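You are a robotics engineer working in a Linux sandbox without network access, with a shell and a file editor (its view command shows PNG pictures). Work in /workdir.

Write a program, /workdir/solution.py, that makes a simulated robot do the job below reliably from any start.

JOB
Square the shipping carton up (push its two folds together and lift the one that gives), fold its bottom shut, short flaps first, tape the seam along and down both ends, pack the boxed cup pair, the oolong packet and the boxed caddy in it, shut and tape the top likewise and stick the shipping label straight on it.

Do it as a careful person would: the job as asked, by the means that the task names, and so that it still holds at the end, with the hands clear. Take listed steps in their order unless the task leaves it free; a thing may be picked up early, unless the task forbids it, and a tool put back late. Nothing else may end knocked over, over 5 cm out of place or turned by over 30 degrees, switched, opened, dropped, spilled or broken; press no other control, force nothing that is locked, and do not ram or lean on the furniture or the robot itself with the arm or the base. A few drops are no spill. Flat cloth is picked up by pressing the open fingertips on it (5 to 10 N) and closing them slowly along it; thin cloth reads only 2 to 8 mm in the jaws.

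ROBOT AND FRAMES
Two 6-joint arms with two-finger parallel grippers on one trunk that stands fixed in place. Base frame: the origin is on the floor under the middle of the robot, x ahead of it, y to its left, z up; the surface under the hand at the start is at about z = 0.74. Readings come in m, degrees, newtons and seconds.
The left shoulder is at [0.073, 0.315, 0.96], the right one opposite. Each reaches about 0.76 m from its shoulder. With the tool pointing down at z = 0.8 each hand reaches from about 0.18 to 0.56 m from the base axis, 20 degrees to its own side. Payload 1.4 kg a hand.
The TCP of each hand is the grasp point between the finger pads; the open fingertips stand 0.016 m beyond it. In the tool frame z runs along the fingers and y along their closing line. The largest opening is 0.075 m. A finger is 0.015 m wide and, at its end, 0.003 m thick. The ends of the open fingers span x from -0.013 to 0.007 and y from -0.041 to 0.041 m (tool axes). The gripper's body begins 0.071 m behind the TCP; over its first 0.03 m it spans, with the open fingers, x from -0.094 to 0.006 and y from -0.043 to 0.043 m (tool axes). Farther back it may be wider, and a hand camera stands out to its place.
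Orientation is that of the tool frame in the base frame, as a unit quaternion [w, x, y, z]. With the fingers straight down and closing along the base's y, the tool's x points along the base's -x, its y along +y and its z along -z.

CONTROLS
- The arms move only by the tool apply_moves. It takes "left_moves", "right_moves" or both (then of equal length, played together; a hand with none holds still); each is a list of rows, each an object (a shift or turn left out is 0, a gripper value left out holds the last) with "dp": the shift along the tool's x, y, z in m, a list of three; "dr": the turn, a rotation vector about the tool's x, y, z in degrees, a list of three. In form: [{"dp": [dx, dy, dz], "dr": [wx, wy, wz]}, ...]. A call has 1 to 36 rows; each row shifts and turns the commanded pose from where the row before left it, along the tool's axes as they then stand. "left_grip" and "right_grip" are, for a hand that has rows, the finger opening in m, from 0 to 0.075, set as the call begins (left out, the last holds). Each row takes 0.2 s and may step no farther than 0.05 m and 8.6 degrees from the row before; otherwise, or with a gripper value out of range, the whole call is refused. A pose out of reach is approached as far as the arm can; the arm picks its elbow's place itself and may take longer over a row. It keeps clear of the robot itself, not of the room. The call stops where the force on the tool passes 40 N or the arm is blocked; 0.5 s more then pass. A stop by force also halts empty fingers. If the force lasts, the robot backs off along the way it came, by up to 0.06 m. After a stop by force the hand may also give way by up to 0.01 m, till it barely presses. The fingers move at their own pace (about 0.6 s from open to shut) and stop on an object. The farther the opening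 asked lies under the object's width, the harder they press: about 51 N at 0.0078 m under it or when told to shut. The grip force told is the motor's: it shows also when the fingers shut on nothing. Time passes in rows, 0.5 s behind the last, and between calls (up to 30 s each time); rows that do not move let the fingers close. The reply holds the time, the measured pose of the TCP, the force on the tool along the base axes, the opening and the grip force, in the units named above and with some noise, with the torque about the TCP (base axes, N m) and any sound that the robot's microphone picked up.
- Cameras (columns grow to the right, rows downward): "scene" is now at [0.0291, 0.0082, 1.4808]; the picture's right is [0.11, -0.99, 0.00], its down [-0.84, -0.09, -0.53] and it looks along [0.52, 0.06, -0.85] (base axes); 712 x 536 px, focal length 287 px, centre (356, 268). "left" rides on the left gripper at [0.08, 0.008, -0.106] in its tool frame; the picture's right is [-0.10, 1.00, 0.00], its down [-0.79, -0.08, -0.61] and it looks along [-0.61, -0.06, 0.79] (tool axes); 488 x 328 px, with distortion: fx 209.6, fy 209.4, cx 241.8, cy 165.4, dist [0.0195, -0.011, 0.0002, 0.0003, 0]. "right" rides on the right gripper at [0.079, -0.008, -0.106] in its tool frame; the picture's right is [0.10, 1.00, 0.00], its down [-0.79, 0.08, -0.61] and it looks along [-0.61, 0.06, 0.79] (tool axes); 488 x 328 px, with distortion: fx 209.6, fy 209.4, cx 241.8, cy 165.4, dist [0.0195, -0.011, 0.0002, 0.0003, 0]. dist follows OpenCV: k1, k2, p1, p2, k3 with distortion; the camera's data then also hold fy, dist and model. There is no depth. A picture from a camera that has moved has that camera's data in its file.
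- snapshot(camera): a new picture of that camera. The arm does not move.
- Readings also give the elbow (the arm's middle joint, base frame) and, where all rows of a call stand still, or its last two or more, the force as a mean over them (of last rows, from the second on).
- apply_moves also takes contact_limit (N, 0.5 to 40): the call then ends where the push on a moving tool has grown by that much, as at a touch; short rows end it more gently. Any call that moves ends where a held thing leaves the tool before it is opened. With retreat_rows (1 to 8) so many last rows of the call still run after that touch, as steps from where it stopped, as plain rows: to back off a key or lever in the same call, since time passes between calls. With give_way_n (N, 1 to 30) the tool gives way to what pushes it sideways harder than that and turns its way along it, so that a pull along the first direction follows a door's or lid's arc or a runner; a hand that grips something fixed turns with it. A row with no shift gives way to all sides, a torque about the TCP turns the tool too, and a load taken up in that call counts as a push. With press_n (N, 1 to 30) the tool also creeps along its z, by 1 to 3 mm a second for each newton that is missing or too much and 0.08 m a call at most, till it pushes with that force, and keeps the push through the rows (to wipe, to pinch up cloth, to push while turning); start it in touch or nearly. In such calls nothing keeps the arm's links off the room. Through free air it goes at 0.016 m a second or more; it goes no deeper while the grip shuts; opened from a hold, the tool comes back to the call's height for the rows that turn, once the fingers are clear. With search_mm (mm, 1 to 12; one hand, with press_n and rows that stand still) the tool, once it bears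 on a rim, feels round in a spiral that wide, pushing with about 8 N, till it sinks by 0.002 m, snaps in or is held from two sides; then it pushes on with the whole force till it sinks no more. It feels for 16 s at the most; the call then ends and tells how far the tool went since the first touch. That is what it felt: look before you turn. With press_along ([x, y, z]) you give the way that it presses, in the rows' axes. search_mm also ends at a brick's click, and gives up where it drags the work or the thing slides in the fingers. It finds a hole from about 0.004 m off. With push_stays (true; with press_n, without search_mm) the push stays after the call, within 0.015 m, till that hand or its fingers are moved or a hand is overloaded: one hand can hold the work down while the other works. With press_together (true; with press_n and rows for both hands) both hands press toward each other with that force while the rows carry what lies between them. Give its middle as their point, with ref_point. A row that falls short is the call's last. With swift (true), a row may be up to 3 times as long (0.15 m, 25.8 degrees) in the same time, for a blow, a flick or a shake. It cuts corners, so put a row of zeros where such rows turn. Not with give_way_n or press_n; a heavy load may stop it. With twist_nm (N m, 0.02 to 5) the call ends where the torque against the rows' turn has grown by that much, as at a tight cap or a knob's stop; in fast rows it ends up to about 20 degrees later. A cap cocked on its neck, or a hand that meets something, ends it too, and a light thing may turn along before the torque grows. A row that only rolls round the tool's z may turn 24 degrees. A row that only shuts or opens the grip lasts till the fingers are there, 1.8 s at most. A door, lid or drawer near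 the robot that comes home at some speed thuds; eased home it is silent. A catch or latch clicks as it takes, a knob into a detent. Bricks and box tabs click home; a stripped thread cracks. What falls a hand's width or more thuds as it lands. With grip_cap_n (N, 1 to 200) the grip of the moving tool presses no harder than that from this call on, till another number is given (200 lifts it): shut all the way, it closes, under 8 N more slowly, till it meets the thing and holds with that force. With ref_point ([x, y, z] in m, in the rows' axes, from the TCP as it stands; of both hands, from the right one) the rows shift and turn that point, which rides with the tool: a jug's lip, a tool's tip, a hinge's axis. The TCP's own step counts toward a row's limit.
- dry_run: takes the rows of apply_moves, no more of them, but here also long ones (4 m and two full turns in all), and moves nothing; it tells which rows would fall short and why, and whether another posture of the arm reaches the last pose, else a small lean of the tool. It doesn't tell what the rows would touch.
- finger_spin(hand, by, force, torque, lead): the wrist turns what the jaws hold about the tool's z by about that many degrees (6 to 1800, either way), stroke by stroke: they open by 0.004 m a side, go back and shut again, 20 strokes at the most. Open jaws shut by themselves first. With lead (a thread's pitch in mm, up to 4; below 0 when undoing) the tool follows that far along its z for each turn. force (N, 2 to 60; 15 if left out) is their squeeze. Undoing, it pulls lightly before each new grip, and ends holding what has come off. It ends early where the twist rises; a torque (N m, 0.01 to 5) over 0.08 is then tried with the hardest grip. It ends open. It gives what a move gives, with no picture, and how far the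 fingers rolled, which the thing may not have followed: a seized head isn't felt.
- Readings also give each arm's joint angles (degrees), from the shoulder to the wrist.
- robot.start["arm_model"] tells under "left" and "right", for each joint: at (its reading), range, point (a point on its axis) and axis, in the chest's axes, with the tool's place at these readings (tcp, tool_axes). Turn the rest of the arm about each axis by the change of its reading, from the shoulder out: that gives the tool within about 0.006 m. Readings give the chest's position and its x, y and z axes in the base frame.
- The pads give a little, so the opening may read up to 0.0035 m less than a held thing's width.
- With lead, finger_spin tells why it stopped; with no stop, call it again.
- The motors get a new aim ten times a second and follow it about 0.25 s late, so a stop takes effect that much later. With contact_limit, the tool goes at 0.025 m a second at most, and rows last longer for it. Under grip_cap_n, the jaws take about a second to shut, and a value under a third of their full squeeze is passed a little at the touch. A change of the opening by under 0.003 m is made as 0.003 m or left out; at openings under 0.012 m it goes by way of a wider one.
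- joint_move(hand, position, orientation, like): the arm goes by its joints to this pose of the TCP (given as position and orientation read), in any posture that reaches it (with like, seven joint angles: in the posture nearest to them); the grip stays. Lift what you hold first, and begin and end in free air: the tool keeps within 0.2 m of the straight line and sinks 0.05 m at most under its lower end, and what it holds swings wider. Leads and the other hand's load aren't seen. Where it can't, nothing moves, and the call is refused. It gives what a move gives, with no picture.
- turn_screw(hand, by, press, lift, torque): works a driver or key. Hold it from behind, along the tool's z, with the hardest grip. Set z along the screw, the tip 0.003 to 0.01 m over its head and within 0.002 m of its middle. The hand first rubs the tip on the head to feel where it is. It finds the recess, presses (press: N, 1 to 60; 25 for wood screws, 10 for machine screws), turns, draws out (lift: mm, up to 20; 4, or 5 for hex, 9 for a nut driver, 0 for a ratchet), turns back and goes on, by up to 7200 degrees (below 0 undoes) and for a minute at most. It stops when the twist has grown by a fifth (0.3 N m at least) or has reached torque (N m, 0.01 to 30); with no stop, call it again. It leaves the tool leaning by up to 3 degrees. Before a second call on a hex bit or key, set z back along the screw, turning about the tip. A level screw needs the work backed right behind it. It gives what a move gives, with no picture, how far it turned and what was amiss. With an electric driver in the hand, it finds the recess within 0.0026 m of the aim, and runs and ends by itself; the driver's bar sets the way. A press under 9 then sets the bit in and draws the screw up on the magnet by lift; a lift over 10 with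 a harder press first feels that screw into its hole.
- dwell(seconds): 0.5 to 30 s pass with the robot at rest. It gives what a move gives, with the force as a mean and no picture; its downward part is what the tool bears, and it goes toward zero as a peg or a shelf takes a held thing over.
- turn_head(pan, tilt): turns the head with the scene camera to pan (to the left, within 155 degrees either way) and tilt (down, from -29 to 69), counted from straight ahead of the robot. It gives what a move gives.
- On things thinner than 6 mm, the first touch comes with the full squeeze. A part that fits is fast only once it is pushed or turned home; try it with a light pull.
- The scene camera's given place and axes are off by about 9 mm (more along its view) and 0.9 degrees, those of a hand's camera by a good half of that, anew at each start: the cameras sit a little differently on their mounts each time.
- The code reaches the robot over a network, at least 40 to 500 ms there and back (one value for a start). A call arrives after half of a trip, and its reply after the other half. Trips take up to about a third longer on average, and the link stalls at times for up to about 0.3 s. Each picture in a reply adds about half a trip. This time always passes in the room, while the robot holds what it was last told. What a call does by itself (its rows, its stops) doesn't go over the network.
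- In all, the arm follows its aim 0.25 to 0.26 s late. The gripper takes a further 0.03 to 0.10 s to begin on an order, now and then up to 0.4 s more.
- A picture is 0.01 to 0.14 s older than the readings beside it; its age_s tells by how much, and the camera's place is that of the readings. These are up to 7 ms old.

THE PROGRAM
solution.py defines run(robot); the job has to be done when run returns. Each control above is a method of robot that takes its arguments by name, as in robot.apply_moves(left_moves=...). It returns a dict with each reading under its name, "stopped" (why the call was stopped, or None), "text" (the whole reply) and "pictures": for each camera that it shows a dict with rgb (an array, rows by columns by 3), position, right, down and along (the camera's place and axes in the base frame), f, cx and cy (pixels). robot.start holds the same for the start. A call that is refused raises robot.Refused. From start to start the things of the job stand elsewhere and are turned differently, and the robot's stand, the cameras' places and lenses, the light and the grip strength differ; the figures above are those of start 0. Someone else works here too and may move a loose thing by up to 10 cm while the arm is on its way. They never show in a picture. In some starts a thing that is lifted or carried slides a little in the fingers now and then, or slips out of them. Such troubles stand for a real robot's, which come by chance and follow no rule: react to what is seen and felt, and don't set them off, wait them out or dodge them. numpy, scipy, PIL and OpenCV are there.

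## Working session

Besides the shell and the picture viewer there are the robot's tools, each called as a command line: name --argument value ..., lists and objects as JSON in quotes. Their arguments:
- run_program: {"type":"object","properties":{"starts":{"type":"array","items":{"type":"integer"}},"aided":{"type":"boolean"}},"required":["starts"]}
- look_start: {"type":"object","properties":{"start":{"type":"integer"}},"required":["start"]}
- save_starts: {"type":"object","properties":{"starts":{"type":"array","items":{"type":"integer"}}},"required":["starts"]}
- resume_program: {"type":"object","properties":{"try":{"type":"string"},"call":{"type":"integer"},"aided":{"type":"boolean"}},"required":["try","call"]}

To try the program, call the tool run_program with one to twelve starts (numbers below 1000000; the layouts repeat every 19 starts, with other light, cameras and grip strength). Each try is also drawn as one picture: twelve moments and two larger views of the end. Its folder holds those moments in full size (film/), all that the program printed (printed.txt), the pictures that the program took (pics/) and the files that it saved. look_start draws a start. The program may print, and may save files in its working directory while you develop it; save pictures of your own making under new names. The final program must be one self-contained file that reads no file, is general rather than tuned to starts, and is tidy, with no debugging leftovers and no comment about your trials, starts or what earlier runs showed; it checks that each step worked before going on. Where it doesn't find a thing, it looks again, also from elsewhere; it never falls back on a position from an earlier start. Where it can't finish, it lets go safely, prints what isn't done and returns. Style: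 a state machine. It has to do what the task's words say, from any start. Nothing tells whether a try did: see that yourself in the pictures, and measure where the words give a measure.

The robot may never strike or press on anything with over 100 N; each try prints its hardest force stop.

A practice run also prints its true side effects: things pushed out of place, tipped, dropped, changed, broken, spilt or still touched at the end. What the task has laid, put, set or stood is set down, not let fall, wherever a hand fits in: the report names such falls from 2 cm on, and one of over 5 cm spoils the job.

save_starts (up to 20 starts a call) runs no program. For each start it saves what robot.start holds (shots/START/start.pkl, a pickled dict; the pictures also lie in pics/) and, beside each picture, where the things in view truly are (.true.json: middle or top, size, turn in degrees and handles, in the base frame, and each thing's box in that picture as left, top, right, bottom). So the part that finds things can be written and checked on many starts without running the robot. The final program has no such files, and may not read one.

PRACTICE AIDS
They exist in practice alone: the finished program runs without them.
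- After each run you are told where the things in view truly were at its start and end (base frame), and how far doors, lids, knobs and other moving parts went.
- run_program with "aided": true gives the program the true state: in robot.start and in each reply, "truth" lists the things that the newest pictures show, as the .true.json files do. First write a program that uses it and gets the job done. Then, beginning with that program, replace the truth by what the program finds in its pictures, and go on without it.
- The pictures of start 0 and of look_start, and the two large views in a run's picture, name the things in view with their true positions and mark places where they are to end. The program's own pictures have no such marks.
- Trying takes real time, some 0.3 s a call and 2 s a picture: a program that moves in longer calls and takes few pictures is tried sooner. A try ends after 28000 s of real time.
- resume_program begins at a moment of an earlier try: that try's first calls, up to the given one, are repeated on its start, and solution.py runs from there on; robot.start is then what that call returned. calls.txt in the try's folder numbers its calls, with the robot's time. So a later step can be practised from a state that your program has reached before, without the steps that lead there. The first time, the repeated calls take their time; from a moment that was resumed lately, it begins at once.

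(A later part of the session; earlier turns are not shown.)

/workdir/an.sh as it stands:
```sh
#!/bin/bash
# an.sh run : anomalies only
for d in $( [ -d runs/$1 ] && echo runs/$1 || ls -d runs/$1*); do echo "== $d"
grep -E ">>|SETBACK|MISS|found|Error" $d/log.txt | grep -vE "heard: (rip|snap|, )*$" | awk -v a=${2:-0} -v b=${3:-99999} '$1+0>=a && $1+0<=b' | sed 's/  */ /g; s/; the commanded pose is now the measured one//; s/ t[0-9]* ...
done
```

```bash
cd /workdir && sed -n 1,330p src/p9_job.py
```

```text
# ---------------------------------------------------------------- the job

SQUARE_ON = (0, 8, -8, 16)                     # headings of the carton for squaring and folding, best first

# The roller's way for taping: place along the seam, height, lean of the gun, push along the seam and downward, step.
TAIL = -.044
TAPE_ON = ((-.1145, TAIL, 0, 0, 0, .006), (-.1145, TAIL, 0, 5, 0, .006), (-.1145, -.018, 0, 4.5, 0, .006),
           (-.1145, .003, 0, 2.5, 0, .005), (-.11, .016, 0, 1, 0, .005), (-.09, .022, 0, 0, 0, .005),
           (-.088, .0175, 0, 0, 7, .006), (-.05, .0175, 2, 0, 8, .008), (-.015, .0175, 5, 0, 8, .008))
TAPE_OFF = ((.02, .0175, 18, 0, 7, .008), (.05, .0175, 30, 0, 7, .008), (.08, .0175, 42, 0, 7, .008),
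            (.092, .0175, 45, 0, 6, .004), (.105, .0175, 48, 0, 3, .004), (.118, .014, 50, 0, 1, .005))
TAPE_ROUND = ((.124, -.002, 52, 0, 0, .005), (.1145, -.006, 54, -4, 0, .006), (.1145, -.018, 54, -4.5, 0, .005))
TAPE_DOWN = ((.1145, TAIL, 54, -4.5, 0, .006),)


class Job(Worker):
    """The state machine.  Each state is a method that returns the next state, or raises Setback to be tried again."""

    TRIES = 4
    STEPS = {'survey': 'finding the things', 'square': 'squaring the carton', 'fold_bottom': 'folding the bottom',
             'tape_bottom': 'taping the bottom', 'pack': 'packing', 'fold_top': 'folding the top',
             'tape_top': 'taping the top', 'label': 'labelling', 'tidy': 'putting the tape gun back'}

    def __init__(self, robot):
        super().__init__(robot)
        self.state, self.setbacks = 'survey', collections.Counter()
        self.gun_home, self.jammed = None, False
        self.packed = {}

    def run(self):
        while self.state != 'done':
            self.troubles = self.setbacks[self.state]
            try:
                self.put_back()
                self.state = getattr(self, self.state)()
                self.plan.movable = set(GOODS)
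            except Exception as trouble:
                print(f'{self.STEPS[self.state]}: {trouble}')
                self.setbacks[self.state] += getattr(trouble, 'weight', 1)
                self.back_off(trouble)
                if self.setbacks[self.state] >= self.TRIES:
                    return self.give_up()
        print('the carton is packed, taped and labelled')

    def attempt(self, step, *arguments, **options):
        with contextlib.suppress(Setback, self.arms.robot.Refused):
            step(*arguments, **options)

    def back_off(self, trouble):
        """Stop pushing and draw the hands back a little."""
        for h, arm in self.arms.arm.items():
            if h in self.held and arm.load is None:
                self.lose(h)
            place, R = arm.aim
            self.attempt(self.arms.move, h, push=np.zeros(3), rows=2)
            self.attempt(self.arms.move, h, (place - .02 * R[:, 2] + .04 * UPWARD, R))
        if not isinstance(trouble, Mishap):
            self.lost.add('carton')

    def put_back(self):
        """Set down what the hands still hold, where it was taken."""
        for h, (thing, _) in list(self.held.items()):
            self.attempt(self.park, OTHER[h])
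            self.put(h, thing.pose)

    def give_up(self):
        self.attempt(self.put_back)
        for h, (thing, _) in list(self.held.items()):
            now = self.in_hand(h)
            pose, _ = self.setting(h, frame(*now.pose[0][:2], now.yaw, thing.pose[0][2]))
            self.attempt(self.arms.move, h, pose, contact_limit=12)
            self.let_go(h, now.pose)
            self.attempt(self.arms.move, h, grip=.075, rows=3)
        if self.bench:
            if self.state != 'tidy':
                self.attempt(self.tidy)
            self.attempt(self.park)
        print('not done:', ', '.join(list(self.STEPS.values())[list(self.STEPS).index(self.state):]))

    def survey(self):
        self.bench = Bench(self.eyes, *self.eyes.calibrate())
        self.plan = Planner(self.eyes, self.bench)
        self.gun_home = self.bench.things['tape gun'].pose
        return 'square'

    # ---- squaring

    def lower_wall(self, site):
        return on(site, frame(0, Carton.V * cos(self.carton.shape[0]), 0, TABLE))

    def squaring(self, site):
        wall = self.lower_wall(site)
        yield {'left': stop_pose(wall, .02, .008), 'right': nudging(wall, 2, .012)}
        yield {'left': stop_pose(wall), 'right': fork(wall, 90)}
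        yield {'left': stop_pose(wall, .012, .029)}
        yield {'right': fork(wall, 140)}
        yield from (self.spindle(wall, MIDDLE[0] - TABLE, SPIN[0], out) for out in (0, .025))
        yield placed(wall, vec(*[(x, .11 + z, z + .01, .01) for x in np.linspace(-.12, .12, 7) for z in (0, .045, .09)]))

    def square(self):
        self.look_round()
        if self.carton.shape[0] < 86:
            self.prepare(self.squaring, SQUARE_ON)
            if self.carton.flat:
                self.raise_walls(self.pop_open(), 60)
            else:
                self.raise_walls(self.take_fold(), self.carton.shape[0])
            if not self.see('carton', self.watch(self.carton.pose[0]), 2):
                self.find('carton')
        if not 86 - 2 * self.troubles <= self.carton.shape[0] < 102:
            raise Setback('the carton is not square')
        return 'fold_bottom'

    def squeeze(self, wall, angle, right, force, **how):
        """Bring the right hand to a pose, while both hands push the folds toward each other."""
        push = force * wall[1] @ unit((0, Carton.U + Carton.V * cos(angle), -Carton.V * sin(angle)))
        self.arms.go({'left': stop_pose(wall), 'right': right}, rows=3,
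                     push={'left': (*-push[:2] * max(0, 1 - 3 / force), -8), 'right': push}, **how)

    def meet_folds(self, higher):
        """Set the left fingertips on the table at the flat carton, and push it against them with the right ones.

        The carton only gives if it is pushed at the height of its creases, and it rocks if the right fold is pushed down.
        Gives the frame of the lower long wall as each hand has felt it.
        """
        arms = self.arms

        def beside(lift):
            wall = self.lower_wall(self.site)
            return {'left': stop_pose(wall, lift, .004), 'right': nudging(wall, 2, .012, lift + higher)}

        def felt(hand, pose):
            return shifted(wall, wall[1] @ ((arms[hand].pose[0] - pose[0]) @ wall[1] * (0, 1, 1)))

        self.approach('carton', lambda: beside(.025), dict.fromkeys(HANDS, 0))
        wall = self.lower_wall(self.site)
        arms.go(beside(0), step=.006)
        arms.move('left', rows=3, push=-7 * UPWARD)
        gap = (arms['left'].pose[0] - stop_pose(wall)[0]) @ wall[1][:, 1]
        goal, off = nudging(wall, 2, -gap - .001, higher), 0
        for _ in range(5):
            arms.move('right', raised(nudging(wall, 2, .013, higher), -off), push=np.zeros(3), rows=2)
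            arms.move('right', raised(goal, -off), step=.0025)
            arms.stay(rows=4, push={'left': wall[1] @ (0, -3, -7), 'right': wall[1] @ (0, 6, .5)})
            error = arms['right'].pose[0][2] - goal[0][2]
            off += error
            if abs(error) < .002:
                break
        return {'left': felt('left', stop_pose(wall)), 'right': felt('right', nudging(wall, 2))}

    def pop_open(self):
        """Squeeze the flat carton's folds and lift the right one.  Gives the frame of the wall that stays on the table."""
        felt = self.meet_folds((.0035, .005, .002)[round(self.troubles) % 3])
        if np.linalg.norm(felt['left'][0] - felt['right'][0]) > .016:
            raise Setback('the fingertips have missed the folds')

        def lift(*stages):
            for angle, force in stages:
                self.squeeze(felt['left'], angle, nudging(felt['right'], angle), force)

        lift((8, 10))
        flat = self.span()
        lift((8, 14), (9, 17), (14, 14), (22, 12), (32, 10))
        if not .006 < flat - self.span() < .026:
            lift((20, 6), (8, 4), (2, 2))
            raise Setback('the carton has not opened')
        lift((45, 6), (60, 4))
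        return felt['left']

    def take_fold(self):
        """Take a half open carton by its folds.  Gives the frame of the wall that lies on the table."""
        def beside(back):
            wall, angle = self.lower_wall(self.site), self.carton.shape[0]
            return {'left': stop_pose(wall, back / 2, .004), 'right': fork(wall, angle, back)}

        self.approach('carton', lambda: beside(.04), {'left': 0, 'right': .035})
        self.arms.go(beside(0), step=.007)
        return self.lower_wall(self.site)

    def raise_walls(self, wall, start):
        """With the upper fold between the right fingers, bend the walls beyond square and ease them back."""
        arms = self.arms
        for angle, force in ((45, 6), (60, 4), (75, 3), (90, 3), (110, 2)):
            if angle > start:
                self.squeeze(wall, angle, fork(wall, angle), force, grip={'right': .035})
        arms.go({'left': stop_pose(wall, .012, .029), 'right': fork(wall, 118)}, push={'left': np.zeros(3), 'right': -5 * UPWARD})
        arms.move('left', on(wall, tips((0, .215, .137), Ry(-18) @ Rx(-25) @ DOWN)), step=.025)
        arms.move('right', *[fork(wall, a) for a in np.linspace(118, 136, 5)], push=-3 * UPWARD)
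        arms.wait(1.5 if start < 75 else .5)
        arms.move('right', *[fork(wall, a) for a in np.linspace(130, 88, 6)], push=np.zeros(3))
        arms.move('right', fork(wall, 88, .05))
        self.expect(carton_pose(frame(*wall[0][:2], heading(wall[1][:, 0])), 0), [88] + [0] * 8)

    # ---- folding

    def folding(self, site):
        turns = 3 if self.carton.taped else 1
        deck, (first, second) = self.deck(site, turns), HANDS if turns == 1 else HANDS[::-1]
        for poses in ({first: blade(first, -.022, .14, .058, 10, .075, 0), second: blade(second, -.018, .14, .058, 15, 0, 0)},
                      {first: blade(first, -.022, .1, 0, 15, .075), second: blade(second, .034, .1, 0)},
                      {first: blade(first, -.022, .1, 0, 66, .024)}, {first: near_flap(first, 5)},
                      {first: near_flap(first, 91), second: far_flap(second, -15, .13)}, {second: far_flap(second, 86)}):
            yield {h: on(deck, pose) for h, pose in poses.items()}
        yield placed(deck, FOOTPRINT + (0, 0, Carton.FLAP, .01))
        arm = self.arms[first]
        yield .6 + arm.leeway(arm.strained(arm.ik(on(deck, near_flap(first, 91)))[0], -14 * UPWARD)) / .02

    def fold_bottom(self):
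        if self.turns == 0 and self.carton.shape[0] < 72:
            return 'square'
        if self.turns != 1:
            self.roll(self.folding, SQUARE_ON, 1 - self.turns)
        if self.carton.limp and self.carton.shape[0] < 82:
            self.slide(self.site)
        self.fold_flaps(*HANDS)
        return 'tape_bottom'

    def fold_top(self):
        self.fold_flaps(*HANDS[::-1])
        return 'tape_top'

    def bend_flaps(self, left, right, far, near):
        end = self.turns // 2
        self.bench.things['carton'] = self.carton.folded(end, left, right, *((near, far) if end else (far, near)))

    def fold_flaps(self, first, second):
        """Fold both short flaps in, then the near long flap, then the far one."""
        arms = self.arms
        self.prepare(self.folding, SQUARE_ON)
        bends = self.carton.shape[1:].reshape(2, 4)[self.turns // 2]
        if bends.max() < 30 and (self.jammed or bends[2:].max() > 3.5):
            self.spread_flaps()

        def blades(y, z, roll=10, back=0.):
            return {first: on(self.deck(), blade(first, -.022, y, z, roll, .075, back)),
                    second: on(self.deck(), blade(second, -.018, y, z, 15, 0, back))}

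        self.approach('carton', lambda: blades(.135, .058), {first: .075, second: 0})
        deck = self.deck()
        inward = {h: deck[1] @ v for h, v in mirrored(0, -2, -1).items()}
        for way in (((.1, .058), (.08, .055)), ((.07, .051), (.055, .037))):
            arms.go(*[blades(*place) for place in way], step=.01, push=inward)
            if max(np.linalg.norm((arms[h].pose[0] - arms[h].aim[0])[:2]) for h in HANDS) > .022:
                arms.go(blades(.135, .06), push=dict.fromkeys(HANDS, np.zeros(3)))
                self.jammed = True
                raise Setback('the short flaps have jammed')
        arms.go(blades(.052, .012), blades(.1, 0, 15, .04), step=.01, push=dict.fromkeys(HANDS, -8 * UPWARD))

        # The second hand changes to the far side of its flap, to make room for the near long flap.
        for places, push in ((((-.018, .06, .035, 0), (.008, .075, .055, 0), (.034, .07, .052, 0)), 0),
                             (((.034, .055, .03, 0), (.034, .1, 0, .04)), -8)):
            arms.move(second, *[on(deck, blade(second, x, y, z, back=back)) for x, y, z, back in places], push=push * UPWARD)

        # The first hand rolls, so that its upper finger leans the near long flap over its short flap, and leaves.
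        for roll, width in ((30, .067), (45, .05), (58, .034), (66, .024)):
            arms.move(first, on(deck, blade(first, -.022, .1, 0, roll, width)), rows=3, grip=width)
        arms.wait(4)
        arms.go({first: on(deck, blade(first, -.027, .1, .003, 35, .07)), second: arms[second].aim}, rows=3, grip={first: .07},
                push={first: np.zeros(3), second: -12 * UPWARD})
        arms.move(first, *[on(deck, blade(first, -.027, y, z, 30, .07)) for y, z in ((.12, .02), (.165, .045))])
        self.bend_flaps(95, 95, 0, 27)

        arms.travel({first: on(deck, near_flap(first, 0))}, self.bench.room(), {first: 0})
        arms.settle(first)
        self.push_flap(first, -1, lambda bend: on(deck, near_flap(first, bend)), 25, 76)
        away = [shifted(arms[second].aim, deck[1] @ (x, SIDE[second] * y, z)) for x, y, z in ((.005, .01, .03), (.01, .07, .07))]
        arms.move(second, *away, push=np.zeros(3))
        arms.move(first, on(deck, near_flap(first, 91)), step=.01, push=-12 * UPWARD)
        self.bend_flaps(90, 90, 0, 90)

        self.see('carton', self.views(second))
        deck = self.deck()
        arms.move(second, *[on(deck, far_flap(second, -15, y)) for y in (.13, .06)], step=.02)
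        arms.settle(second)
        self.push_flap(second, 1, lambda bend: on(deck, far_flap(second, bend)), 0, 86)
        arms.wait(8)
        arms.go(*[{first: on(deck, near_flap(first, bend)), second: on(deck, far_flap(second, bend))} for bend in (70, 45, 30)],
                push=dict.fromkeys(HANDS, np.zeros(3)))
        arms.go({h: shifted(arms[h].aim, deck[1] @ v) for h, v in mirrored(0, .08, .03).items()}, step=.025)
        self.bend_flaps(88, 88, 52, 52)
        if not self.see('carton', self.watch(deck[0])):
            raise Setback('the flaps are not folded in')

    def spread_flaps(self):
        """Bend both long flaps outward, so that the short ones pass between them."""
        arms, self.jammed = self.arms, False

        def inside(bend, lift=0.):
            return {h: spreading(arms[h], self.deck(), bend, lift) for h in HANDS}

        self.approach('carton', lambda: inside(20, .05), dict.fromkeys(HANDS, 0))
        arms.go(inside(20), step=.008)
        for force in (2, 4, 6, 8):
            outward = {h: SIDE[h] * self.deck()[1][:, 0] for h in HANDS}
            arms.go(inside(-14), step=.006, rows=3, push={h: force * outward[h] for h in HANDS})
            if sum((arms[h].aim[0] - arms[h].pose[0]) @ outward[h] for h in HANDS) < .003:
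                break
        arms.go(inside(15), push=dict.fromkeys(HANDS, np.zeros(3)))
        arms.go(inside(15, .06))

    def push_flap(self, hand, side, pose_at, bend, end):
        """Push the near (-1) or far (1) long flap in, no harder than needed, while the other hand holds the carton."""
        arms, other, axes = self.arms, OTHER[hand], self.deck()[1]
        arms.move(hand, pose_at(bend), step=.008)
        anchor, force, aim, bends = arms[other].pose[0], 6, bend, np.arange(-10, 100, 2.)
        arc = vec(*[pose_at(b)[0] for b in bends])
        for _ in range(14):
            aim = max(aim, min(bend + 14, end + 6))
            push = force * vec(-side * cos(bend + 8), 0, -sin(bend + 8))
            arms.go({hand: pose_at(aim), other: arms[other].aim}, step=.006, rows=2,
                    push={hand: axes @ push, other: axes @ (-1.1 * push[0], 0, -14)})
            if np.linalg.norm(arms[other].pose[0] - anchor) > .035:
                raise Setback('the carton has slid from under the hand')
            place = arms[hand].pose[0] - (arms[other].pose[0] - anchor) * (.5, .5, 0)
            bend = bends[np.linalg.norm(((place - arc) @ axes)[:, ::2], axis=1).argmin()]
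            if bend >= end:
                return
            force = np.clip(force + np.clip((aim - bend - 3) / 4, -1.5, 2), 4, 15)

    # ---- taping

    def taping(self, site):
        deck, gun, arm = self.deck(site), self.bench.things['tape gun'], self.arms['right']

        def with_gun():
            for left, places in ((holding_down(0), ((.1145, TAIL, 54), (.124, .002, 52), (.105, .0175, 48), (.15, -.04, 35))),
                                 (bridging(0), ((-.15, 0, 3), (-.132, TAIL, 0), (-.015, .0175, 5)))):
                for place in places:
                    F = on(deck, roller(*place))
```

```bash
cd /workdir && N=14 ./an.sh 092 | cut -c1-190; cat lg.sh
```

```text
== runs/092_start76
258 >> fold_flaps/fold_bottom stopped in row 4 (left hand): the held thing left the tool
== runs/092_start77
236 >> fold_flaps/fold_bottom stopped in row 4 (left hand): the held thing left the tool
255 MISS fold_flaps/fold_bottom m0.14 n194 moved [0 0 0] carton at [409 55 860] 8 [89 90 90 0 90 1 1 -1 -1] | err [-43 22 1] yaw 14.3 true [92 77 88 -1 24 ? ? ? -1] tilt 
269 SETBACK fold_bottom the carton lies on another side
297 SETBACK fold_bottom Traceback (most recent call last):
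ValueError: fp and xp are not of the same length.
305 found carton at [430 14 790] -18 [88 76 83 52 52 0 0 -1 -0] | err [68 -20 -68] true [92 ? ? ? ? ? ? ? ?] tilt 90
305 SETBACK fold_bottom Traceback (most recent call last):
ValueError: fp and xp are not of the same length.
313 found carton at [430 14 790] -18 [88 75 82 52 52 0 0 -1 -0] | err [137 -40 -68] true [? ? ? ? ? ? ? ? ?] tilt 90
313 SETBACK fold_bottom Traceback (most recent call last):
ValueError: fp and xp are not of the same length.
321 found carton at [430 14 790] -18 [88 74 82 52 52 0 0 -1 -0] | err [68 -20 -68] true [92 ? ? ? ? ? ? ? ?] tilt 90
321 SETBACK fold_bottom Traceback (most recent call last):
ValueError: fp and xp are not of the same length.
== runs/092_start78
== runs/092_start79
185 SETBACK square the carton has not opened
193 found carton at [370 124 755] 8 [9 3 -0 3 8 1 3 7 4] | err [-5 0 4] yaw -0.2 true [2 0 ? ? 0 ? ? ? ?] tilt 0
216 SETBACK square the carton has not opened
224 found carton at [377 103 746] 9 [2 3 -0 3 8 1 3 7 4] | err [-3 -1 -0] true [? 0 ? ? ? ? ? ? ?] tilt 0
304 >> fold_flaps/fold_bottom stopped in row 4 (left hand): the held thing left the tool
811 SETBACK tape_top tape is missing on the left end
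819 found carton at [405 -35 790] 53 [90 90 84 86 84 89 89 87 87] | err [-1 -0 0] true [90 ? ? ? ? ? ? ? ?] tilt 90
== runs/092_start80
219 >> fold_flaps/fold_bottom stopped in row 4 (left hand): the held thing left the tool
478 MISS approach/take m0.05 n106 moved [0 0 0] boxed cup pair at [381 420 759] -91 | err [-18 40 0] yaw -1 tilt 0
478 SETBACK pack the boxed cup pair is not where it was
490 found boxed cup pair at [399 381 759] 88 | err [1 1 0] yaw -2 tilt 0
646 >> fold_flaps/fold_top stopped in row 4 (right hand): the held thing left the tool
== runs/092_start81
215 >> fold_flaps/fold_bottom stopped in row 4 (left hand): the held thing left the tool
497 >> drag/move_aside stopped in row 3 (left hand): the arm was blocked (hand on something outside)
505 MISS look_round/drag m0.00 n24 moved [0 0 0] boxed caddy at [607 413 760] 10 | err [-59 40 0] yaw 1 tilt 0
506 found boxed caddy at [667 373 760] 9 | err [1 0 0] yaw 0 tilt 0
514 >> drag/move_aside stopped in row 3 (left hand): the arm was blocked (hand on something outside)
522 MISS look_round/drag m0.08 n24 moved [0 0 0] boxed caddy at [627 413 760] 9 | err [-40 40 0] yaw 0 tilt 0
523 found boxed caddy at [667 373 760] 10 | err [1 -0 0] yaw 1 tilt 0
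536 MISS look_round/drag m0.00 n24 moved [0 0 0] boxed caddy at [607 413 760] 10 | err [-59 40 0] yaw 1 tilt 0
537 found boxed caddy at [667 373 760] 10 | err [1 0 0] yaw 1 tilt 0
537 SETBACK pack there is no room to take the boxed caddy
552 >> drag/move_aside stopped in row 3 (left hand): the arm was blocked (hand on something outside)
560 MISS look_round/drag m0.00 n24 moved [0 0 0] boxed caddy at [607 413 760] 10 | err [-59 40 0] yaw 1 tilt 0
561 found boxed caddy at [667 373 760] 9 | err [0 0 0] yaw 0 tilt 0
569 >> drag/move_aside stopped in row 3 (left hand): the arm was blocked (hand on something outside)
== runs/092_start82
233 >> fold_flaps/fold_bottom stopped in row 4 (left hand): the held thing left the tool
606 >> fold_flaps/fold_top stopped in row 4 (right hand): the held thing left the tool
== runs/092_start84
89 >> take/carry stopped in row 4 (left hand): the held thing left the tool
89 SETBACK square what the left hand held has slipped out
99 found boxed cup pair at [353 403 759] 150 | err [-0 -1 0] yaw 0 tilt 0
395 SETBACK tape_bottom the tape gun has slid in the fingers
708 >> fold_flaps/fold_top stopped in row 4 (right hand): the held thing left the tool
== runs/092_start85
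114 >> put/carry stopped in row 7 (left hand): the held thing left the tool
114 SETBACK square what the left hand held has slipped out
124 found oolong packet at [367 168 757] 23 | err [-0 -1 0] yaw -0 tilt 0
316 >> fold_flaps/fold_bottom stopped in row 4 (left hand): the held thing left the tool
593 >> put/carry stopped in row 8 (left hand): the held thing left the tool
593 SETBACK pack what the left hand held has slipped out
607 found oolong packet at [521 325 757] 106 | err [-1 -0 0] yaw -1 tilt 0
== runs/092_start86
170 SETBACK square the carton is not square
179 found carton at [449 122 813] 2 [88 1 -0 -4 5 1 2 -0 1] | err [-3 -15 0] yaw -0.3 true [80 -0 ? 0 ? ? ? ? ?] tilt 0
200 SETBACK fold_bottom the carton lies on another side
263 >> fold_flaps/fold_bottom stopped in row 4 (left hand): the held thing left the tool
280 MISS fold_flaps/fold_bottom m0.06 n184 moved [0 0 0] carton at [453 54 860] -1 [91 90 90 0 90 2 4 -1 1] | err [-41 70 1] yaw 15.0 true [93 77 88 -1 24 ? ? ? 1] tilt 9
305 SETBACK fold_bottom the carton lies on another side
329 SETBACK fold_bottom Traceback (most recent call last):
ValueError: fp and xp are not of the same length.
337 found carton at [496 -6 790] -1 [89 78 79 76 55 0 -0 -2 0] | err [142 -3 -68] true [? ? ? ? ? ? ? ? ?] tilt 90
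337 SETBACK fold_bottom Traceback (most recent call last):
ValueError: fp and xp are not of the same length.
345 found carton at [496 -6 790] -1 [89 78 79 76 55 0 -0 -2 0] | err [142 -3 -68] true [? ? ? ? ? ? ? ? ?] tilt 90
345 SETBACK fold_bottom Traceback (most recent call last):
ValueError: fp and xp are not of the same length.
== runs/092_start87
196 >> fold_flaps/fold_bottom stopped in row 4 (left hand): the held thing left the tool
435 MISS look_round/drag m0.00 n33 moved [0 0 0] oolong packet at [454 310 757] 133 | err [-101 -61 0] yaw -1 tilt 0
436 found oolong packet at [555 370 757] 133 | err [-1 -1 0] yaw -1 tilt 0
449 MISS look_round/drag m0.00 n33 moved [0 0 0] oolong packet at [455 310 757] 133 | err [-101 -61 0] yaw -1 tilt 0
450 found oolong packet at [555 370 757] 133 | err [-0 -1 0] yaw -1 tilt 0
463 MISS look_round/drag m0.00 n33 moved [0 0 0] oolong packet at [455 310 757] 133 | err [-101 -61 0] yaw -1 tilt 0
464 found oolong packet at [555 370 757] 133 | err [-1 -0 0] yaw -1 tilt 0
== runs/092_start88
66 >> take/carry stopped in row 1 (right hand): the force on the tool passed its limit at 40 N
80 MISS put/carry m0.01 n126 moved [0 0 0] tape gun at [332 -552 769] -64 | err [-14 -17 0] [24 69 0] yaw 30 tilt 0
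136 found tape gun at [467 -447 769] -5 | err [1 0 0] [0 1 0] yaw -1 tilt 0
369 MISS look_round/drag m0.00 n19 moved [0 0 0] boxed cup pair at [295 275 759] 58 | err [-26 3 0] yaw -2 tilt 0
370 found boxed cup pair at [321 268 759] 61 | err [0 -4 0] yaw 1 tilt 0
479 SETBACK tape_bottom there is no room for this work
487 found carton at [381 50 860] -13 [90 85 85 51 52 1 8 -5 2] | err [-2 -3 1] true [? ? ? ? ? ? ? ? ?] tilt 90
487 SETBACK tape_bottom there is no room for this work
495 found carton at [381 50 860] -13 [90 85 85 51 52 1 9 -5 2] | err [-2 -3 1] true [90 ? ? ? ? ? ? ? ?] tilt 90
495 SETBACK tape_bottom there is no room for this work
503 found carton at [381 50 860] -13 [90 85 85 51 51 1 9 -6 2] | err [-2 -3 1] true [90 ? ? ? ? ? ? ? ?] tilt 90
529 >> take/tape_seam the right forearm leant on something, up to 10 N
588 >> put/tape_seam the right forearm leant on something, up to 4 N
880 >> fold_flaps/fold_top stopped in row 4 (right hand): the held thing left the tool
#!/bin/bash
# lg.sh run [from call] [to call] [v]
for d in $( [ -d runs/$1 ] && echo runs/$1 || ls -d runs/$1*); do echo "== $d"
awk -v a=${2:-0} -v b=${3:-99999} '($1+0>=a && $1+0<=b) || $1 !~ /^[0-9]+$/' $d/log.txt | if [ -z "$4" ]; then grep -v '^[0-9]* t[0-9]*      [a-z_]*:[0-9]'; else cat; fi | sed 's/  */ /g; s/^\([0-9]*\) t[0-9]*/\1/' | cut -c1-220
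done
```

```bash
cd /workdir && ./lg.sh 092_start77 215 270 v | cut -c1-200; cat src/x_dev.py
```

```text
== runs/092_start77
215 watch:1772/roll l[304 177 981] e[-2 -0 1] [-0 -0 0] F[2 1 1] w0 r[345 -95 978] e[-1 -2 -0] [-0 0 -0] F[3 1 1] w0
218 see roll:2137/fold_bottom m0.87 n468 moved [1 0 0] carton at [406 55 860] 7 [89 1 -0 -1 1 2 1 -1 1] | err [-1 -0 1] yaw 0.4 true [89 -0 0 0 1 1 -0 0 0] tilt 90
219 prepare:2067/fold_flaps l[187 399 983] e[-2 -2 0] [0 -0 0] F[0 0 -1] w0 r[211 -400 980] e[-2 2 2] [-0 -0 -0] F[1 0 1] w0
219 CHECK fold_bottom 1 prepare:2067/fold_flaps
220 look_round:1829/prepare 
221 see look_round:1832/prepare m0.91 n133 moved [-1 -0 0] carton at [406 55 860] 7 [89 1 -0 -1 -2 2 2 -1 1] | err [-2 -1 1] true [89 -0 ? ? ? ? ? ? ?] tilt 90
221 READY folding [406 55 0] 7 ease 1.3
222 approach:1837/fold_flaps l[327 188 976] e[0 0 -5] [1 0 1] F[0 0 1] w75 r[404 -95 970] e[-0 -1 -4] [-1 -0 -0] F[-3 0 -0] w0
225 see approach:1839/fold_flaps m0.89 n328 moved [3 -0 0] carton at [409 55 860] 8 [89 1 -0 1 -2 1 1 -1 -1] | err [1 -1 1] yaw 0.5 true [89 -0 0 0 1 1 -0 0 0] tilt 90
226 approach:1845/fold_flaps l[328 188 975] e[-1 0 -5] [0 1 1] F[-0 1 -0] w75 r[407 -95 972] e[-1 -1 -2] [-1 0 -0] F[-2 1 -0] w0
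227 approach:1846/fold_flaps l[327 187 975] e[-2 -0 -5] [0 1 0] F[-1 -1 -1] w75 r[406 -94 974] e[-2 1 -0] [0 0 0] F[-3 1 -1] w0
228 fold_flaps:2381/fold_bottom l[335 134 980] e[-2 1 3] [0 -0 0] F[-2 4 2] w75 r[400 -43 970] e[-0 -3 -1] [0 1 -0] F[2 -4 0] w0
229 fold_flaps:2381/fold_bottom l[338 106 960] e[-1 -2 1] [-0 0 -0] F[-1 3 3] w75 r[399 -19 956] e[1 -4 3] [0 0 -0] F[1 -4 3] w0
230 fold_flaps:2386/fold_bottom l[335 110 910] e[-1 -2 -4] [1 -1 -1] F[0 -1 7] w74 r[387 -19 901] e[-7 3 -3] [0 1 1] F[-1 2 10] w0
231 fold_flaps:2391/fold_bottom l[335 110 910] e[-1 -2 -4] [1 -1 -1] F[-1 -2 8] w74 r[452 -24 970] e[1 -1 2] [-0 -0 0] F[-2 -1 -0] w0
232 fold_flaps:2391/fold_bottom l[335 110 910] e[-1 -2 -4] [1 -1 -1] F[0 -1 8] w75 r[440 -17 901] e[-6 -2 -3] [-0 2 0] F[-0 -1 10] w0
233 fold_flaps:2395/fold_bottom l[346 109 920] e[-0 -3 -3] [1 -1 -1] F[-3 -2 8] w68 r[442 -17 902] e[-3 -2 -3] [0 1 0] F[-0 0 9] w0
234 fold_flaps:2395/fold_bottom l[358 111 922] e[-2 -3 -2] [0 -1 -2] F[-4 -3 8] w50 r[445 -16 901] e[-1 -1 -3] [0 -0 1] F[-1 1 9] w0
235 fold_flaps:2395/fold_bottom l[364 112 921] e[-7 -6 -1] [-1 1 -2] F[-3 -2 8] w33 r[445 -16 902] e[-0 -1 -3] [1 -1 1] F[0 -1 9] w0
236 >> fold_flaps:2395/fold_bottom stopped in row 4 (left hand): the held thing left the tool; the commanded pose is now the measured one
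237 fold_flaps:2395/fold_bottom l[364 111 920] e[-12 -9 1] [-2 2 -3] F[-4 -4 9] w23 r[445 -16 901] e[-0 -1 -3] [1 -1 1] F[-0 1 9] w0
239 fold_flaps:2397/fold_bottom l[345 107 935] e[2 -3 5] [-0 -1 -0] F[0 -0 2] w70 r[446 -15 899] e[1 -0 -5] [0 -1 1] F[-1 0 14] w0
240 fold_flaps:2399/fold_bottom l[334 176 964] e[2 1 -5] [2 0 2] F[-2 -2 -1] w70 r[446 -15 899] e[1 -0 -5] [0 -1 1] F[-2 0 14] w0
242 fold_flaps:2402/fold_bottom l[321 40 969] e[-2 0 -6] [1 1 -0] F[1 0 1] w4 r[447 -18 898] e[1 -3 -6] [0 -0 0] F[-0 -0 14] w0
243 fold_flaps:2403/fold_bottom l[323 41 977] e[-0 1 2] [-0 -0 0] F[2 -2 1] w0 r[446 -17 898] e[1 -2 -6] [0 -0 0] F[-1 0 15] w0
244 push_flap:2443/fold_flaps l[347 45 967] e[0 2 -3] [0 1 0] F[-3 2 -2] w0 r[446 -17 898] e[1 -2 -6] [0 -0 0] F[-1 -0 14] w0
245 push_flap:2449/fold_flaps l[361 52 959] e[3 7 -5] [1 -0 1] F[-7 1 2] w0 r[441 -16 898] e[-5 -1 -7] [1 1 1] F[4 1 14] w0
246 push_flap:2449/fold_flaps l[371 53 951] e[-2 7 2] [1 0 1] F[-6 3 10] w0 r[448 -17 897] e[2 -2 -8] [0 -1 0] F[3 -0 16] w0
247 push_flap:2449/fold_flaps l[376 52 944] e[-3 5 6] [0 0 0] F[-6 3 11] w0 r[453 -17 896] e[7 -2 -8] [-0 -3 -0] F[3 1 14] w0
248 push_flap:2449/fold_flaps l[376 49 940] e[-4 2 8] [0 0 -0] F[-6 3 14] w0 r[455 -17 895] e[9 -2 -9] [-0 -3 -0] F[4 2 13] w0
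249 push_flap:2449/fold_flaps l[375 48 936] e[-6 1 8] [-0 0 -1] F[-8 3 14] w0 r[455 -17 895] e[9 -2 -9] [-0 -3 -0] F[4 2 13] w0
250 push_flap:2449/fold_flaps l[375 48 934] e[-6 1 5] [-0 1 -1] F[-8 3 17] w0 r[455 -17 895] e[9 -2 -9] [-0 -3 -0] F[3 1 13] w0
251 push_flap:2449/fold_flaps l[373 47 930] e[-9 -1 2] [-0 1 -2] F[-6 3 16] w0 r[455 -17 895] e[9 -2 -9] [-0 -3 -0] F[3 2 13] w0
252 fold_flaps:2406/fold_bottom l[348 74 876] e[-34 26 -53] [7 10 -1] F[0 0 1] w0 r[466 -83 966] e[1 0 -9] [-1 1 -0] F[-2 0 -1] w0
253 fold_flaps:2407/fold_bottom l[336 82 861] e[-47 34 -59] [9 13 -1] F[-0 -1 1] w0 r[464 -82 966] e[-0 1 -9] [-1 1 0] F[-3 1 -1] w0
255 MISS fold_flaps:2410/fold_bottom m0.14 n194 moved [0 0 0] carton at [409 55 860] 8 [89 90 90 0 90 1 1 -1 -1] | err [-43 22 1] yaw 14.3 true [92 77 88 -1 24 ? ? ? -1] tilt 90
256 fold_flaps:2412/fold_bottom l[335 82 861] e[-47 34 -59] [9 13 -1] F[-0 -0 1] w0 r[516 -3 969] e[-3 2 -5] [-0 1 1] F[2 1 0] w0
257 fold_flaps:2413/fold_bottom l[335 82 861] e[-47 34 -59] [9 13 -1] F[1 -1 1] w0 r[519 -4 973] e[0 1 -1] [0 0 0] F[-0 0 -1] w0
258 push_flap:2443/fold_flaps l[335 82 861] e[-47 34 -59] [9 13 -1] F[0 -0 1] w0 r[504 -8 974] e[1 -1 -4] [-0 1 -0] F[5 -1 0] w0
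259 push_flap:2449/fold_flaps l[354 94 859] e[-29 46 -60] [11 9 2] F[-2 0 0] w0 r[465 -6 965] e[-22 4 -13] [-1 7 1] F[4 1 -0] w0
260 push_flap:2449/fold_flaps l[349 92 858] e[-34 45 -62] [11 10 2] F[-1 -1 1] w0 r[427 -19 932] e[-17 -4 -22] [-2 7 0] F[4 1 1] w0
261 push_flap:2449/fold_flaps l[332 92 853] e[-50 44 -67] [11 14 -0] F[0 1 0] w0 r[427 -20 911] e[-3 -3 -8] [-1 2 -1] F[-1 -1 3] w0
263 fold_flaps:2416/fold_bottom l[341 51 957] e[-10 7 -11] [2 2 0] F[1 0 -1] w0 r[468 -11 976] e[0 1 4] [0 -1 -0] F[-4 0 -1] w0
264 fold_flaps:2418/fold_bottom l[340 123 1004] e[-0 1 6] [-0 -1 1] F[1 -2 1] w0 r[482 -93 1005] e[3 -2 3] [-0 -1 -1] F[-3 0 -2] w0
266 watch:1772/fold_flaps l[326 137 998] e[-0 -0 3] [-0 -0 -0] F[1 -1 1] w0 r[353 -50 996] e[-1 -0 1] [-0 0 0] F[2 2 1] w0
269 SETBACK fold_bottom the carton lies on another side
270 attempt:2186/back_off r[354 -51 995] e[-1 -1 0] [-0 -0 0] F[2 1 2] w0
 File "solution.py", line 2174, in run
 self.state = getattr(self, self.state)()
 ~~~~~~~~~~~~~~~~~~~~~~~~~^^
 File "solution.py", line 2351, in fold_bottom
 self.roll(self.folding, SQUARE_ON, 1 - self.turns)
 ~~~~~~~~~^^^^^^^^^^^^^^^^^^^^^^^^^^^^^^^^^^^^^^^^^
 File "solution.py", line 2106, in roll
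 arms, here, stages = self.arms, self.site, list(self.rolling(way))
 ~~~~^^^^^^^^^^^^^^^^^^^
 File "solution.py", line 2101, in rolling
 yield np.interp(share, (0, 1), SPIN[::way]), TABLE + .014 - points[:, 2].min(), np.pad(points, ((0, 0), (0, 1)))
 ~~~~~~~~~^^^^^^^^^^^^^^^^^^^^^^^^^^^^
 return interp_func(x, xp, fp, left, right)
ValueError: fp and xp are not of the same length.

 File "solution.py", line 2174, in run
 self.state = getattr(self, self.state)()
 ~~~~~~~~~~~~~~~~~~~~~~~~~^^
 File "solution.py", line 2351, in fold_bottom
 self.roll(self.folding, SQUARE_ON, 1 - self.turns)
 ~~~~~~~~~^^^^^^^^^^^^^^^^^^^^^^^^^^^^^^^^^^^^^^^^^
 File "solution.py", line 2106, in roll
 arms, here, stages = self.arms, self.site, list(self.rolling(way))
 ~~~~^^^^^^^^^^^^^^^^^^^
 File "solution.py", line 2101, in rolling
 yield np.interp(share, (0, 1), SPIN[::way]), TABLE + .014 - points[:, 2].min(), np.pad(points, ((0, 0), (0, 1)))
 ~~~~~~~~~^^^^^^^^^^^^^^^^^^^^^^^^^^^^
 return interp_func(x, xp, fp, left, right)
ValueError: fp and xp are not of the same length.

 File "solution.py", line 2174, in run
 self.state = getattr(self, self.state)()
 ~~~~~~~~~~~~~~~~~~~~~~~~~^^
 File "solution.py", line 2351, in fold_bottom
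 self.roll(self.folding, SQUARE_ON, 1 - self.turns)
 ~~~~~~~~~^^^^^^^^^^^^^^^^^^^^^^^^^^^^^^^^^^^^^^^^^
 File "solution.py", line 2106, in roll
 arms, here, stages = self.arms, self.site, list(self.rolling(way))
 ~~~~^^^^^^^^^^^^^^^^^^^
 File "solution.py", line 2101, in rolling
 yield np.interp(share, (0, 1), SPIN[::way]), TABLE + .014 - points[:, 2].min(), np.pad(points, ((0, 0), (0, 1)))
 ~~~~~~~~~^^^^^^^^^^^^^^^^^^^^^^^^^^^^
 return interp_func(x, xp, fp, left, right)
ValueError: fp and xp are not of the same length.

 File "solution.py", line 2174, in run
 self.state = getattr(self, self.state)()
 ~~~~~~~~~~~~~~~~~~~~~~~~~^^
 File "solution.py", line 2351, in fold_bottom
 self.roll(self.folding, SQUARE_ON, 1 - self.turns)
 ~~~~~~~~~^^^^^^^^^^^^^^^^^^^^^^^^^^^^^^^^^^^^^^^^^
 File "solution.py", line 2106, in roll
 arms, here, stages = self.arms, self.site, list(self.rolling(way))
 ~~~~^^^^^^^^^^^^^^^^^^^
 File "solution.py", line 2101, in rolling
 yield np.interp(share, (0, 1), SPIN[::way]), TABLE + .014 - points[:, 2].min(), np.pad(points, ((0, 0), (0, 1)))
 ~~~~~~~~~^^^^^^^^^^^^^^^^^^^^^^^^^^^^
 return interp_func(x, xp, fp, left, right)
ValueError: fp and xp are not of the same length.


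# ======== development harness
import pickle, io, base64, zlib, traceback, sys, os, time as _time
np.set_printoptions(precision=3, suppress=True, linewidth=200)
G_ = globals()
class Pk(pickle.Pickler):
    def persistent_id(s, o):
        if isinstance(o, type) and G_.get(o.__name__) is o and o.__module__ == Job.__module__: return o.__name__
        if isinstance(o, Spy): return 'SPY'
class Up(pickle.Unpickler):
    def persistent_load(s, n): return G_.get(n)
def dumps(o): f = io.BytesIO(); Pk(f, 4).dump(o); return zlib.compress(f.getvalue())
def loads(b): return Up(io.BytesIO(zlib.decompress(b))).load()
def log(*a): print('%d t%.0f' % (SPY.n, SPY.time), *a, file=LOG, flush=True)
def mm(v): return '[' + ' '.join('%.0f' % (x * 1000) for x in v) + ']'
def ii(v): return '[' + ' '.join('%.0f' % x for x in v) + ']'
def where():
    return '/'.join('%s:%d' % (f.name, f.lineno) if k == 0 else f.name for k, f in enumerate([f for f in traceback.extract_stack()[::-1] if f.lineno < DEV_LINE and f.filename == where.__code__.co_filename and f.name not in
        ('go', 'move', 'play', 'stay', 'send', 'run', 'travel', 'park', 'settle', '<module>')][:2]))
DEV_LINE = Pk.persistent_id.__code__.co_firstlineno - 8
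class Spy:
    def __init__(s, robot, n):
        s.r, s.n, s.time, s.truth, s.start, s.Refused, s.gauge, s.last = robot, n, robot.start['time'], {}, robot.start, robot.Refused, BASE, robot.start
    def __getattr__(s, name):
        def call(**k):
            s.n += 1; r = getattr(s.r, name)(**k); s.time = r.get('time', s.time)
            if name != 'snapshot': s.last = r
            for t in r.get('truth') or []: s.truth[t['name']] = t
            for l in r['text'].split('\n'):
                if l.strip() and not l.startswith(('time', 'left_', 'right_', 'chest', 'head pan', 'left joints allow', 'right joints allow', 'pictures', 'taken', 'stops so')): log('  >>', where(), l)
            return r
        return call
def true_point(p): return SPY.gauge[0] + SPY.gauge[1] @ vec(*p)
CN = ['shipping carton' + n for n in (' left wall', ' right wall', ' back wall', '')] + ['shipping carton %s %s flap' % (a, b) for b in ('bottom', 'top') for a in ('left', 'right', 'back', 'front')]
def pairs(t, T):
    """my points and the true ones"""
    if t.name == 'carton': return [(on(t.pose, F)[0], T[n]['centre']) for (F, _), n in zip(t.panels()[:4], CN) if n in T]
    if t.name == 'tape gun':
        g = T.get('red tape gun')
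        return [(on(t.pose, (vec(-.1415, .0505, 0), EYE))[0], g['centre']), (on(t.pose, (vec(-.235, .0335, 0), EYE))[0], g['handles'][0])] if g else []
    return [(t.pose[0], T[t.name]['centre'])] if t.name in T else []
def compare(t):
    T = SPY.truth; P = pairs(t, T); o = '%s at %s %.0f' % (t.name, mm(t.pose[0]), t.yaw); g = heading(SPY.gauge[1][:, 0])
    if t.name == 'carton': o += ' ' + ii(t.shape)
    if not P: return o
    o += ' | err ' + (' '.join(mm(a - true_point(b)) for a, b in P) if t.name == 'tape gun' else mm(np.mean([a - true_point(b) for a, b in P], 0)))
    if t.name == 'carton':
        ax = [T[n]['axis'] for n in CN[6:8] + CN[10:] if n in T]
        if ax: o += ' yaw %.1f' % wrap(t.yaw + 90 - heading(ax[0]) - g, 180)
        th = [T[n]['now'] if k < 2 else 180 - T[n]['now'] for k, n in enumerate(CN[:3]) if n in T]
        o += ' true [%s %s]' % ('%.0f' % th[0] if th else '?', ' '.join('%.0f' % T[n]['now'] if n in T else '?' for n in CN[4:]))
        if CN[3] in T: o += ' tilt %s' % T[CN[3]]['tilt']
    else:
        x = T['red tape gun' if t.name == 'tape gun' else t.name]; o += ' yaw %.0f tilt %s' % (wrap(t.yaw - x['yaw'] - g, 90), x['tilt'])
    return o
_look, _fit, _send = Eyes.look, fit, Arms.send
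def look_(s, name='scene'):
    v = _look(s, name); v.call = SPY.n; return v
Eyes.look = look_
def light(v):
    w = copy.copy(v); w.rgb = None; w.tints = {}; w.hidden = np.packbits(v.hidden); return w
def keep(tag, *o):
    open('fit_%04d_%s.z' % (SPY.n, tag), 'wb').write(dumps((o, dict(SPY.truth), SPY.gauge)))
def fit(thing, views, spread, others=(), reach=.02):
    out = _fit(thing, views, spread, others, reach)
    if sys._getframe(1).f_locals.get('self') is JOB or sys._getframe(1).f_code.co_name == 'fit_held':
        keep(thing.name.split()[-1], thing, [light(v) for v in views], spread, others, reach); SPY.fit = 'm%.2f n%d' % (out.match, out.seen)
        if thing.name == 'label': log('label', SPY.fit, mm(on(inverse(JOB.deck()), out.pose)[0]), '%.1f' % wrap(out.yaw - JOB.carton.yaw, 90), SPY.truth.get('shipping label'))
    return out
def send_(s, rows, options):
    was = {h: s[h].pose[0] for h in rows}; ok = _send(s, rows, options)
    if VERBOSE:
        log('    ', where(), ' '.join('%s%s e%s %s F%s w%.0f' % (h[0], mm(s[h].pose[0]), mm(s[h].pose[0] - s[h].aim[0]), ii(rotvec(s[h].pose[1] @ s[h].aim[1].T)), ii(SPY.last[h + '_ft_force']), s[h].width * 1000)
            for h in rows if np.abs(was[h] - s[h].pose[0]).max() > 1e-3 or s[h].push.any()))
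    w = where()
    if any(x in w for x in PEEK):
        SPY.truth.clear(); SPY.snapshot(camera='scene'); log('      peek', w, compare(JOB.carton), *[compare(JOB.in_hand(h)) for h in JOB.held])
    return ok
Arms.send = send_
_share, _overlap = tape_marks, overlap
def tape_marks(views, F, rows):
    r = _share(views, F, rows); log('tape', ''.join('.#'[int(x)] for x in r)); open('fit_%04d_tape.z' % SPY.n, 'wb').write(dumps(((JOB.carton, [light(v) for v in views], JOB.deck(), 0, 0), dict(SPY.truth), SPY.gauge))); return r
def overlap(thing, view, others=()):
    r = _overlap(thing, view, others)
    if sys._getframe(1).f_locals.get('self') is JOB: log('overlap', thing.name, '%.2f %.2f' % r)
    return r
class Stop(Exception): pass
class Dev(Job):
    def views(s, *h): SPY.truth.clear(); return super().views(*h)
    def see(s, name, views, *a, **k):
        before = s.bench.things[name].pose[0]; ok = super().see(name, views, *a, **k); t = s.bench.things[name]
        if name == 'carton' or len(views) > 1 or not ok or np.linalg.norm(t.pose[0] - before) > .004: log('see' if ok else 'MISS', where(), SPY.fit, 'moved', mm(t.pose[0] - before), compare(t))
        return ok
    def find(s, name): super().find(name); log('found', compare(s.bench.things[name]))
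    def check_hold(s, hand, *c):
        g = s.held[hand][1]; super().check_hold(hand, *c); d = on(inverse(g), s.held[hand][1]); log('hold', where(), SPY.fit, 'w%.0f' % (s.arms[hand].width * 1000), mm(d[0]), ii(rotvec(d[1])), compare(s.in_hand(hand)))
    def survey(s):
        t0 = _time.time(); n = super().survey(); P = [p for t in s.bench.things.values() if t.name != 'label feeder' for p in pairs(t, SPY.truth)]
        if P:
            a, b = (np.array(x) for x in zip(*P)); u, v = a - a.mean(0), b - b.mean(0); R = Rz(math.degrees(math.atan2((v[:, 0] * u[:, 1] - v[:, 1] * u[:, 0]).sum(), (u[:, :2] * v[:, :2]).sum())))
            SPY.gauge = (a.mean(0) - R @ b.mean(0)) * (1, 1, 0), R
        log('gauge', mm(true_point((.4, 0, 0)) - (.4, 0, 0)), '%.1f' % heading(SPY.gauge[1][:, 0]), 'offsets', *[np.round(s.arms[h].offset, 1) for h in HANDS])
        for t in s.bench.things.values(): log('  ', compare(t), 'm%.2f' % t.match)
        return n
    def look_round(s):
        if not s.held:
            s.park(); open('ck_%04d.z' % SPY.n, 'wb').write(dumps((s.__dict__, SPY.gauge))); log('CHECK', s.state, s.turns, where())
            if STOP and eval(STOP, G_, {'s': s}): raise Stop
        super().look_round()
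    def prepare(s, needs, yaws, **k):
        super().prepare(needs, yaws, **k); log('READY', needs.__name__.strip('<>'), mm(s.site[0]), round(s.carton.yaw), 'ease %.1f' % s.plan.judge(needs(s.site), s.bench.room('carton', *GOODS))[0])
    def slide(s, site): log('slide to', mm(site[0]), round(heading(site[1][:, 0]))); super().slide(site)
    def carry(s, hand, name, grip, place, *a): log('carry', name, 'to', mm(place[0]), round(heading(place[1][:, 0]))); super().carry(hand, name, grip, place, *a)
    def back_off(s, trouble):
        if isinstance(trouble, Stop): raise trouble
        log('SETBACK', s.state, trouble if isinstance(trouble, Setback) else traceback.format_exc())
        if sum(s.setbacks.values()) > MAX_SETBACKS: raise Stop
        super().back_off(trouble)
def upgrade(J):
    J.__dict__.pop('turns', 0)
    for k, v in dict(missed=np.zeros(3), jammed=False, taken={}, lost=set(), gun_rest=J.bench.things['tape gun'].pose).items(): J.__dict__.setdefault(k, v)
    for h in HANDS: J.arms[h].__dict__.setdefault('adrift', True)
    J.plan.movable = set(GOODS)
    for D in (J.bench.things, J.packed):
        for n, t in D.items():
            if n in GOODS and t and not isinstance(t, Good):
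                D[n] = Good(n, np.zeros(3), 0).at(t.pose if D is not J.packed else on(inverse(J.site), t.pose)); D[n].match = 1
VERBOSE, PEEK, STOP, MAX_SETBACKS, SAVED, FIRST = 1, (), None, 99, None, 0
def run(robot):
    global SPY, LOG, JOB
    SPY, LOG = Spy(robot, FIRST), open('log.txt', 'w')
    if SAVED:
        JOB = Dev.__new__(Dev); JOB.__dict__, SPY.gauge = loads(base64.b64decode(SAVED)); JOB.setbacks.clear(); upgrade(JOB); G_.get('after_load', lambda s: 0)(JOB)
    else: JOB = Dev(SPY)
    try: JOB.run()
    except Stop: pass
    except Exception: log(traceback.format_exc()); print(traceback.format_exc()[-300:])
    log('END')
```

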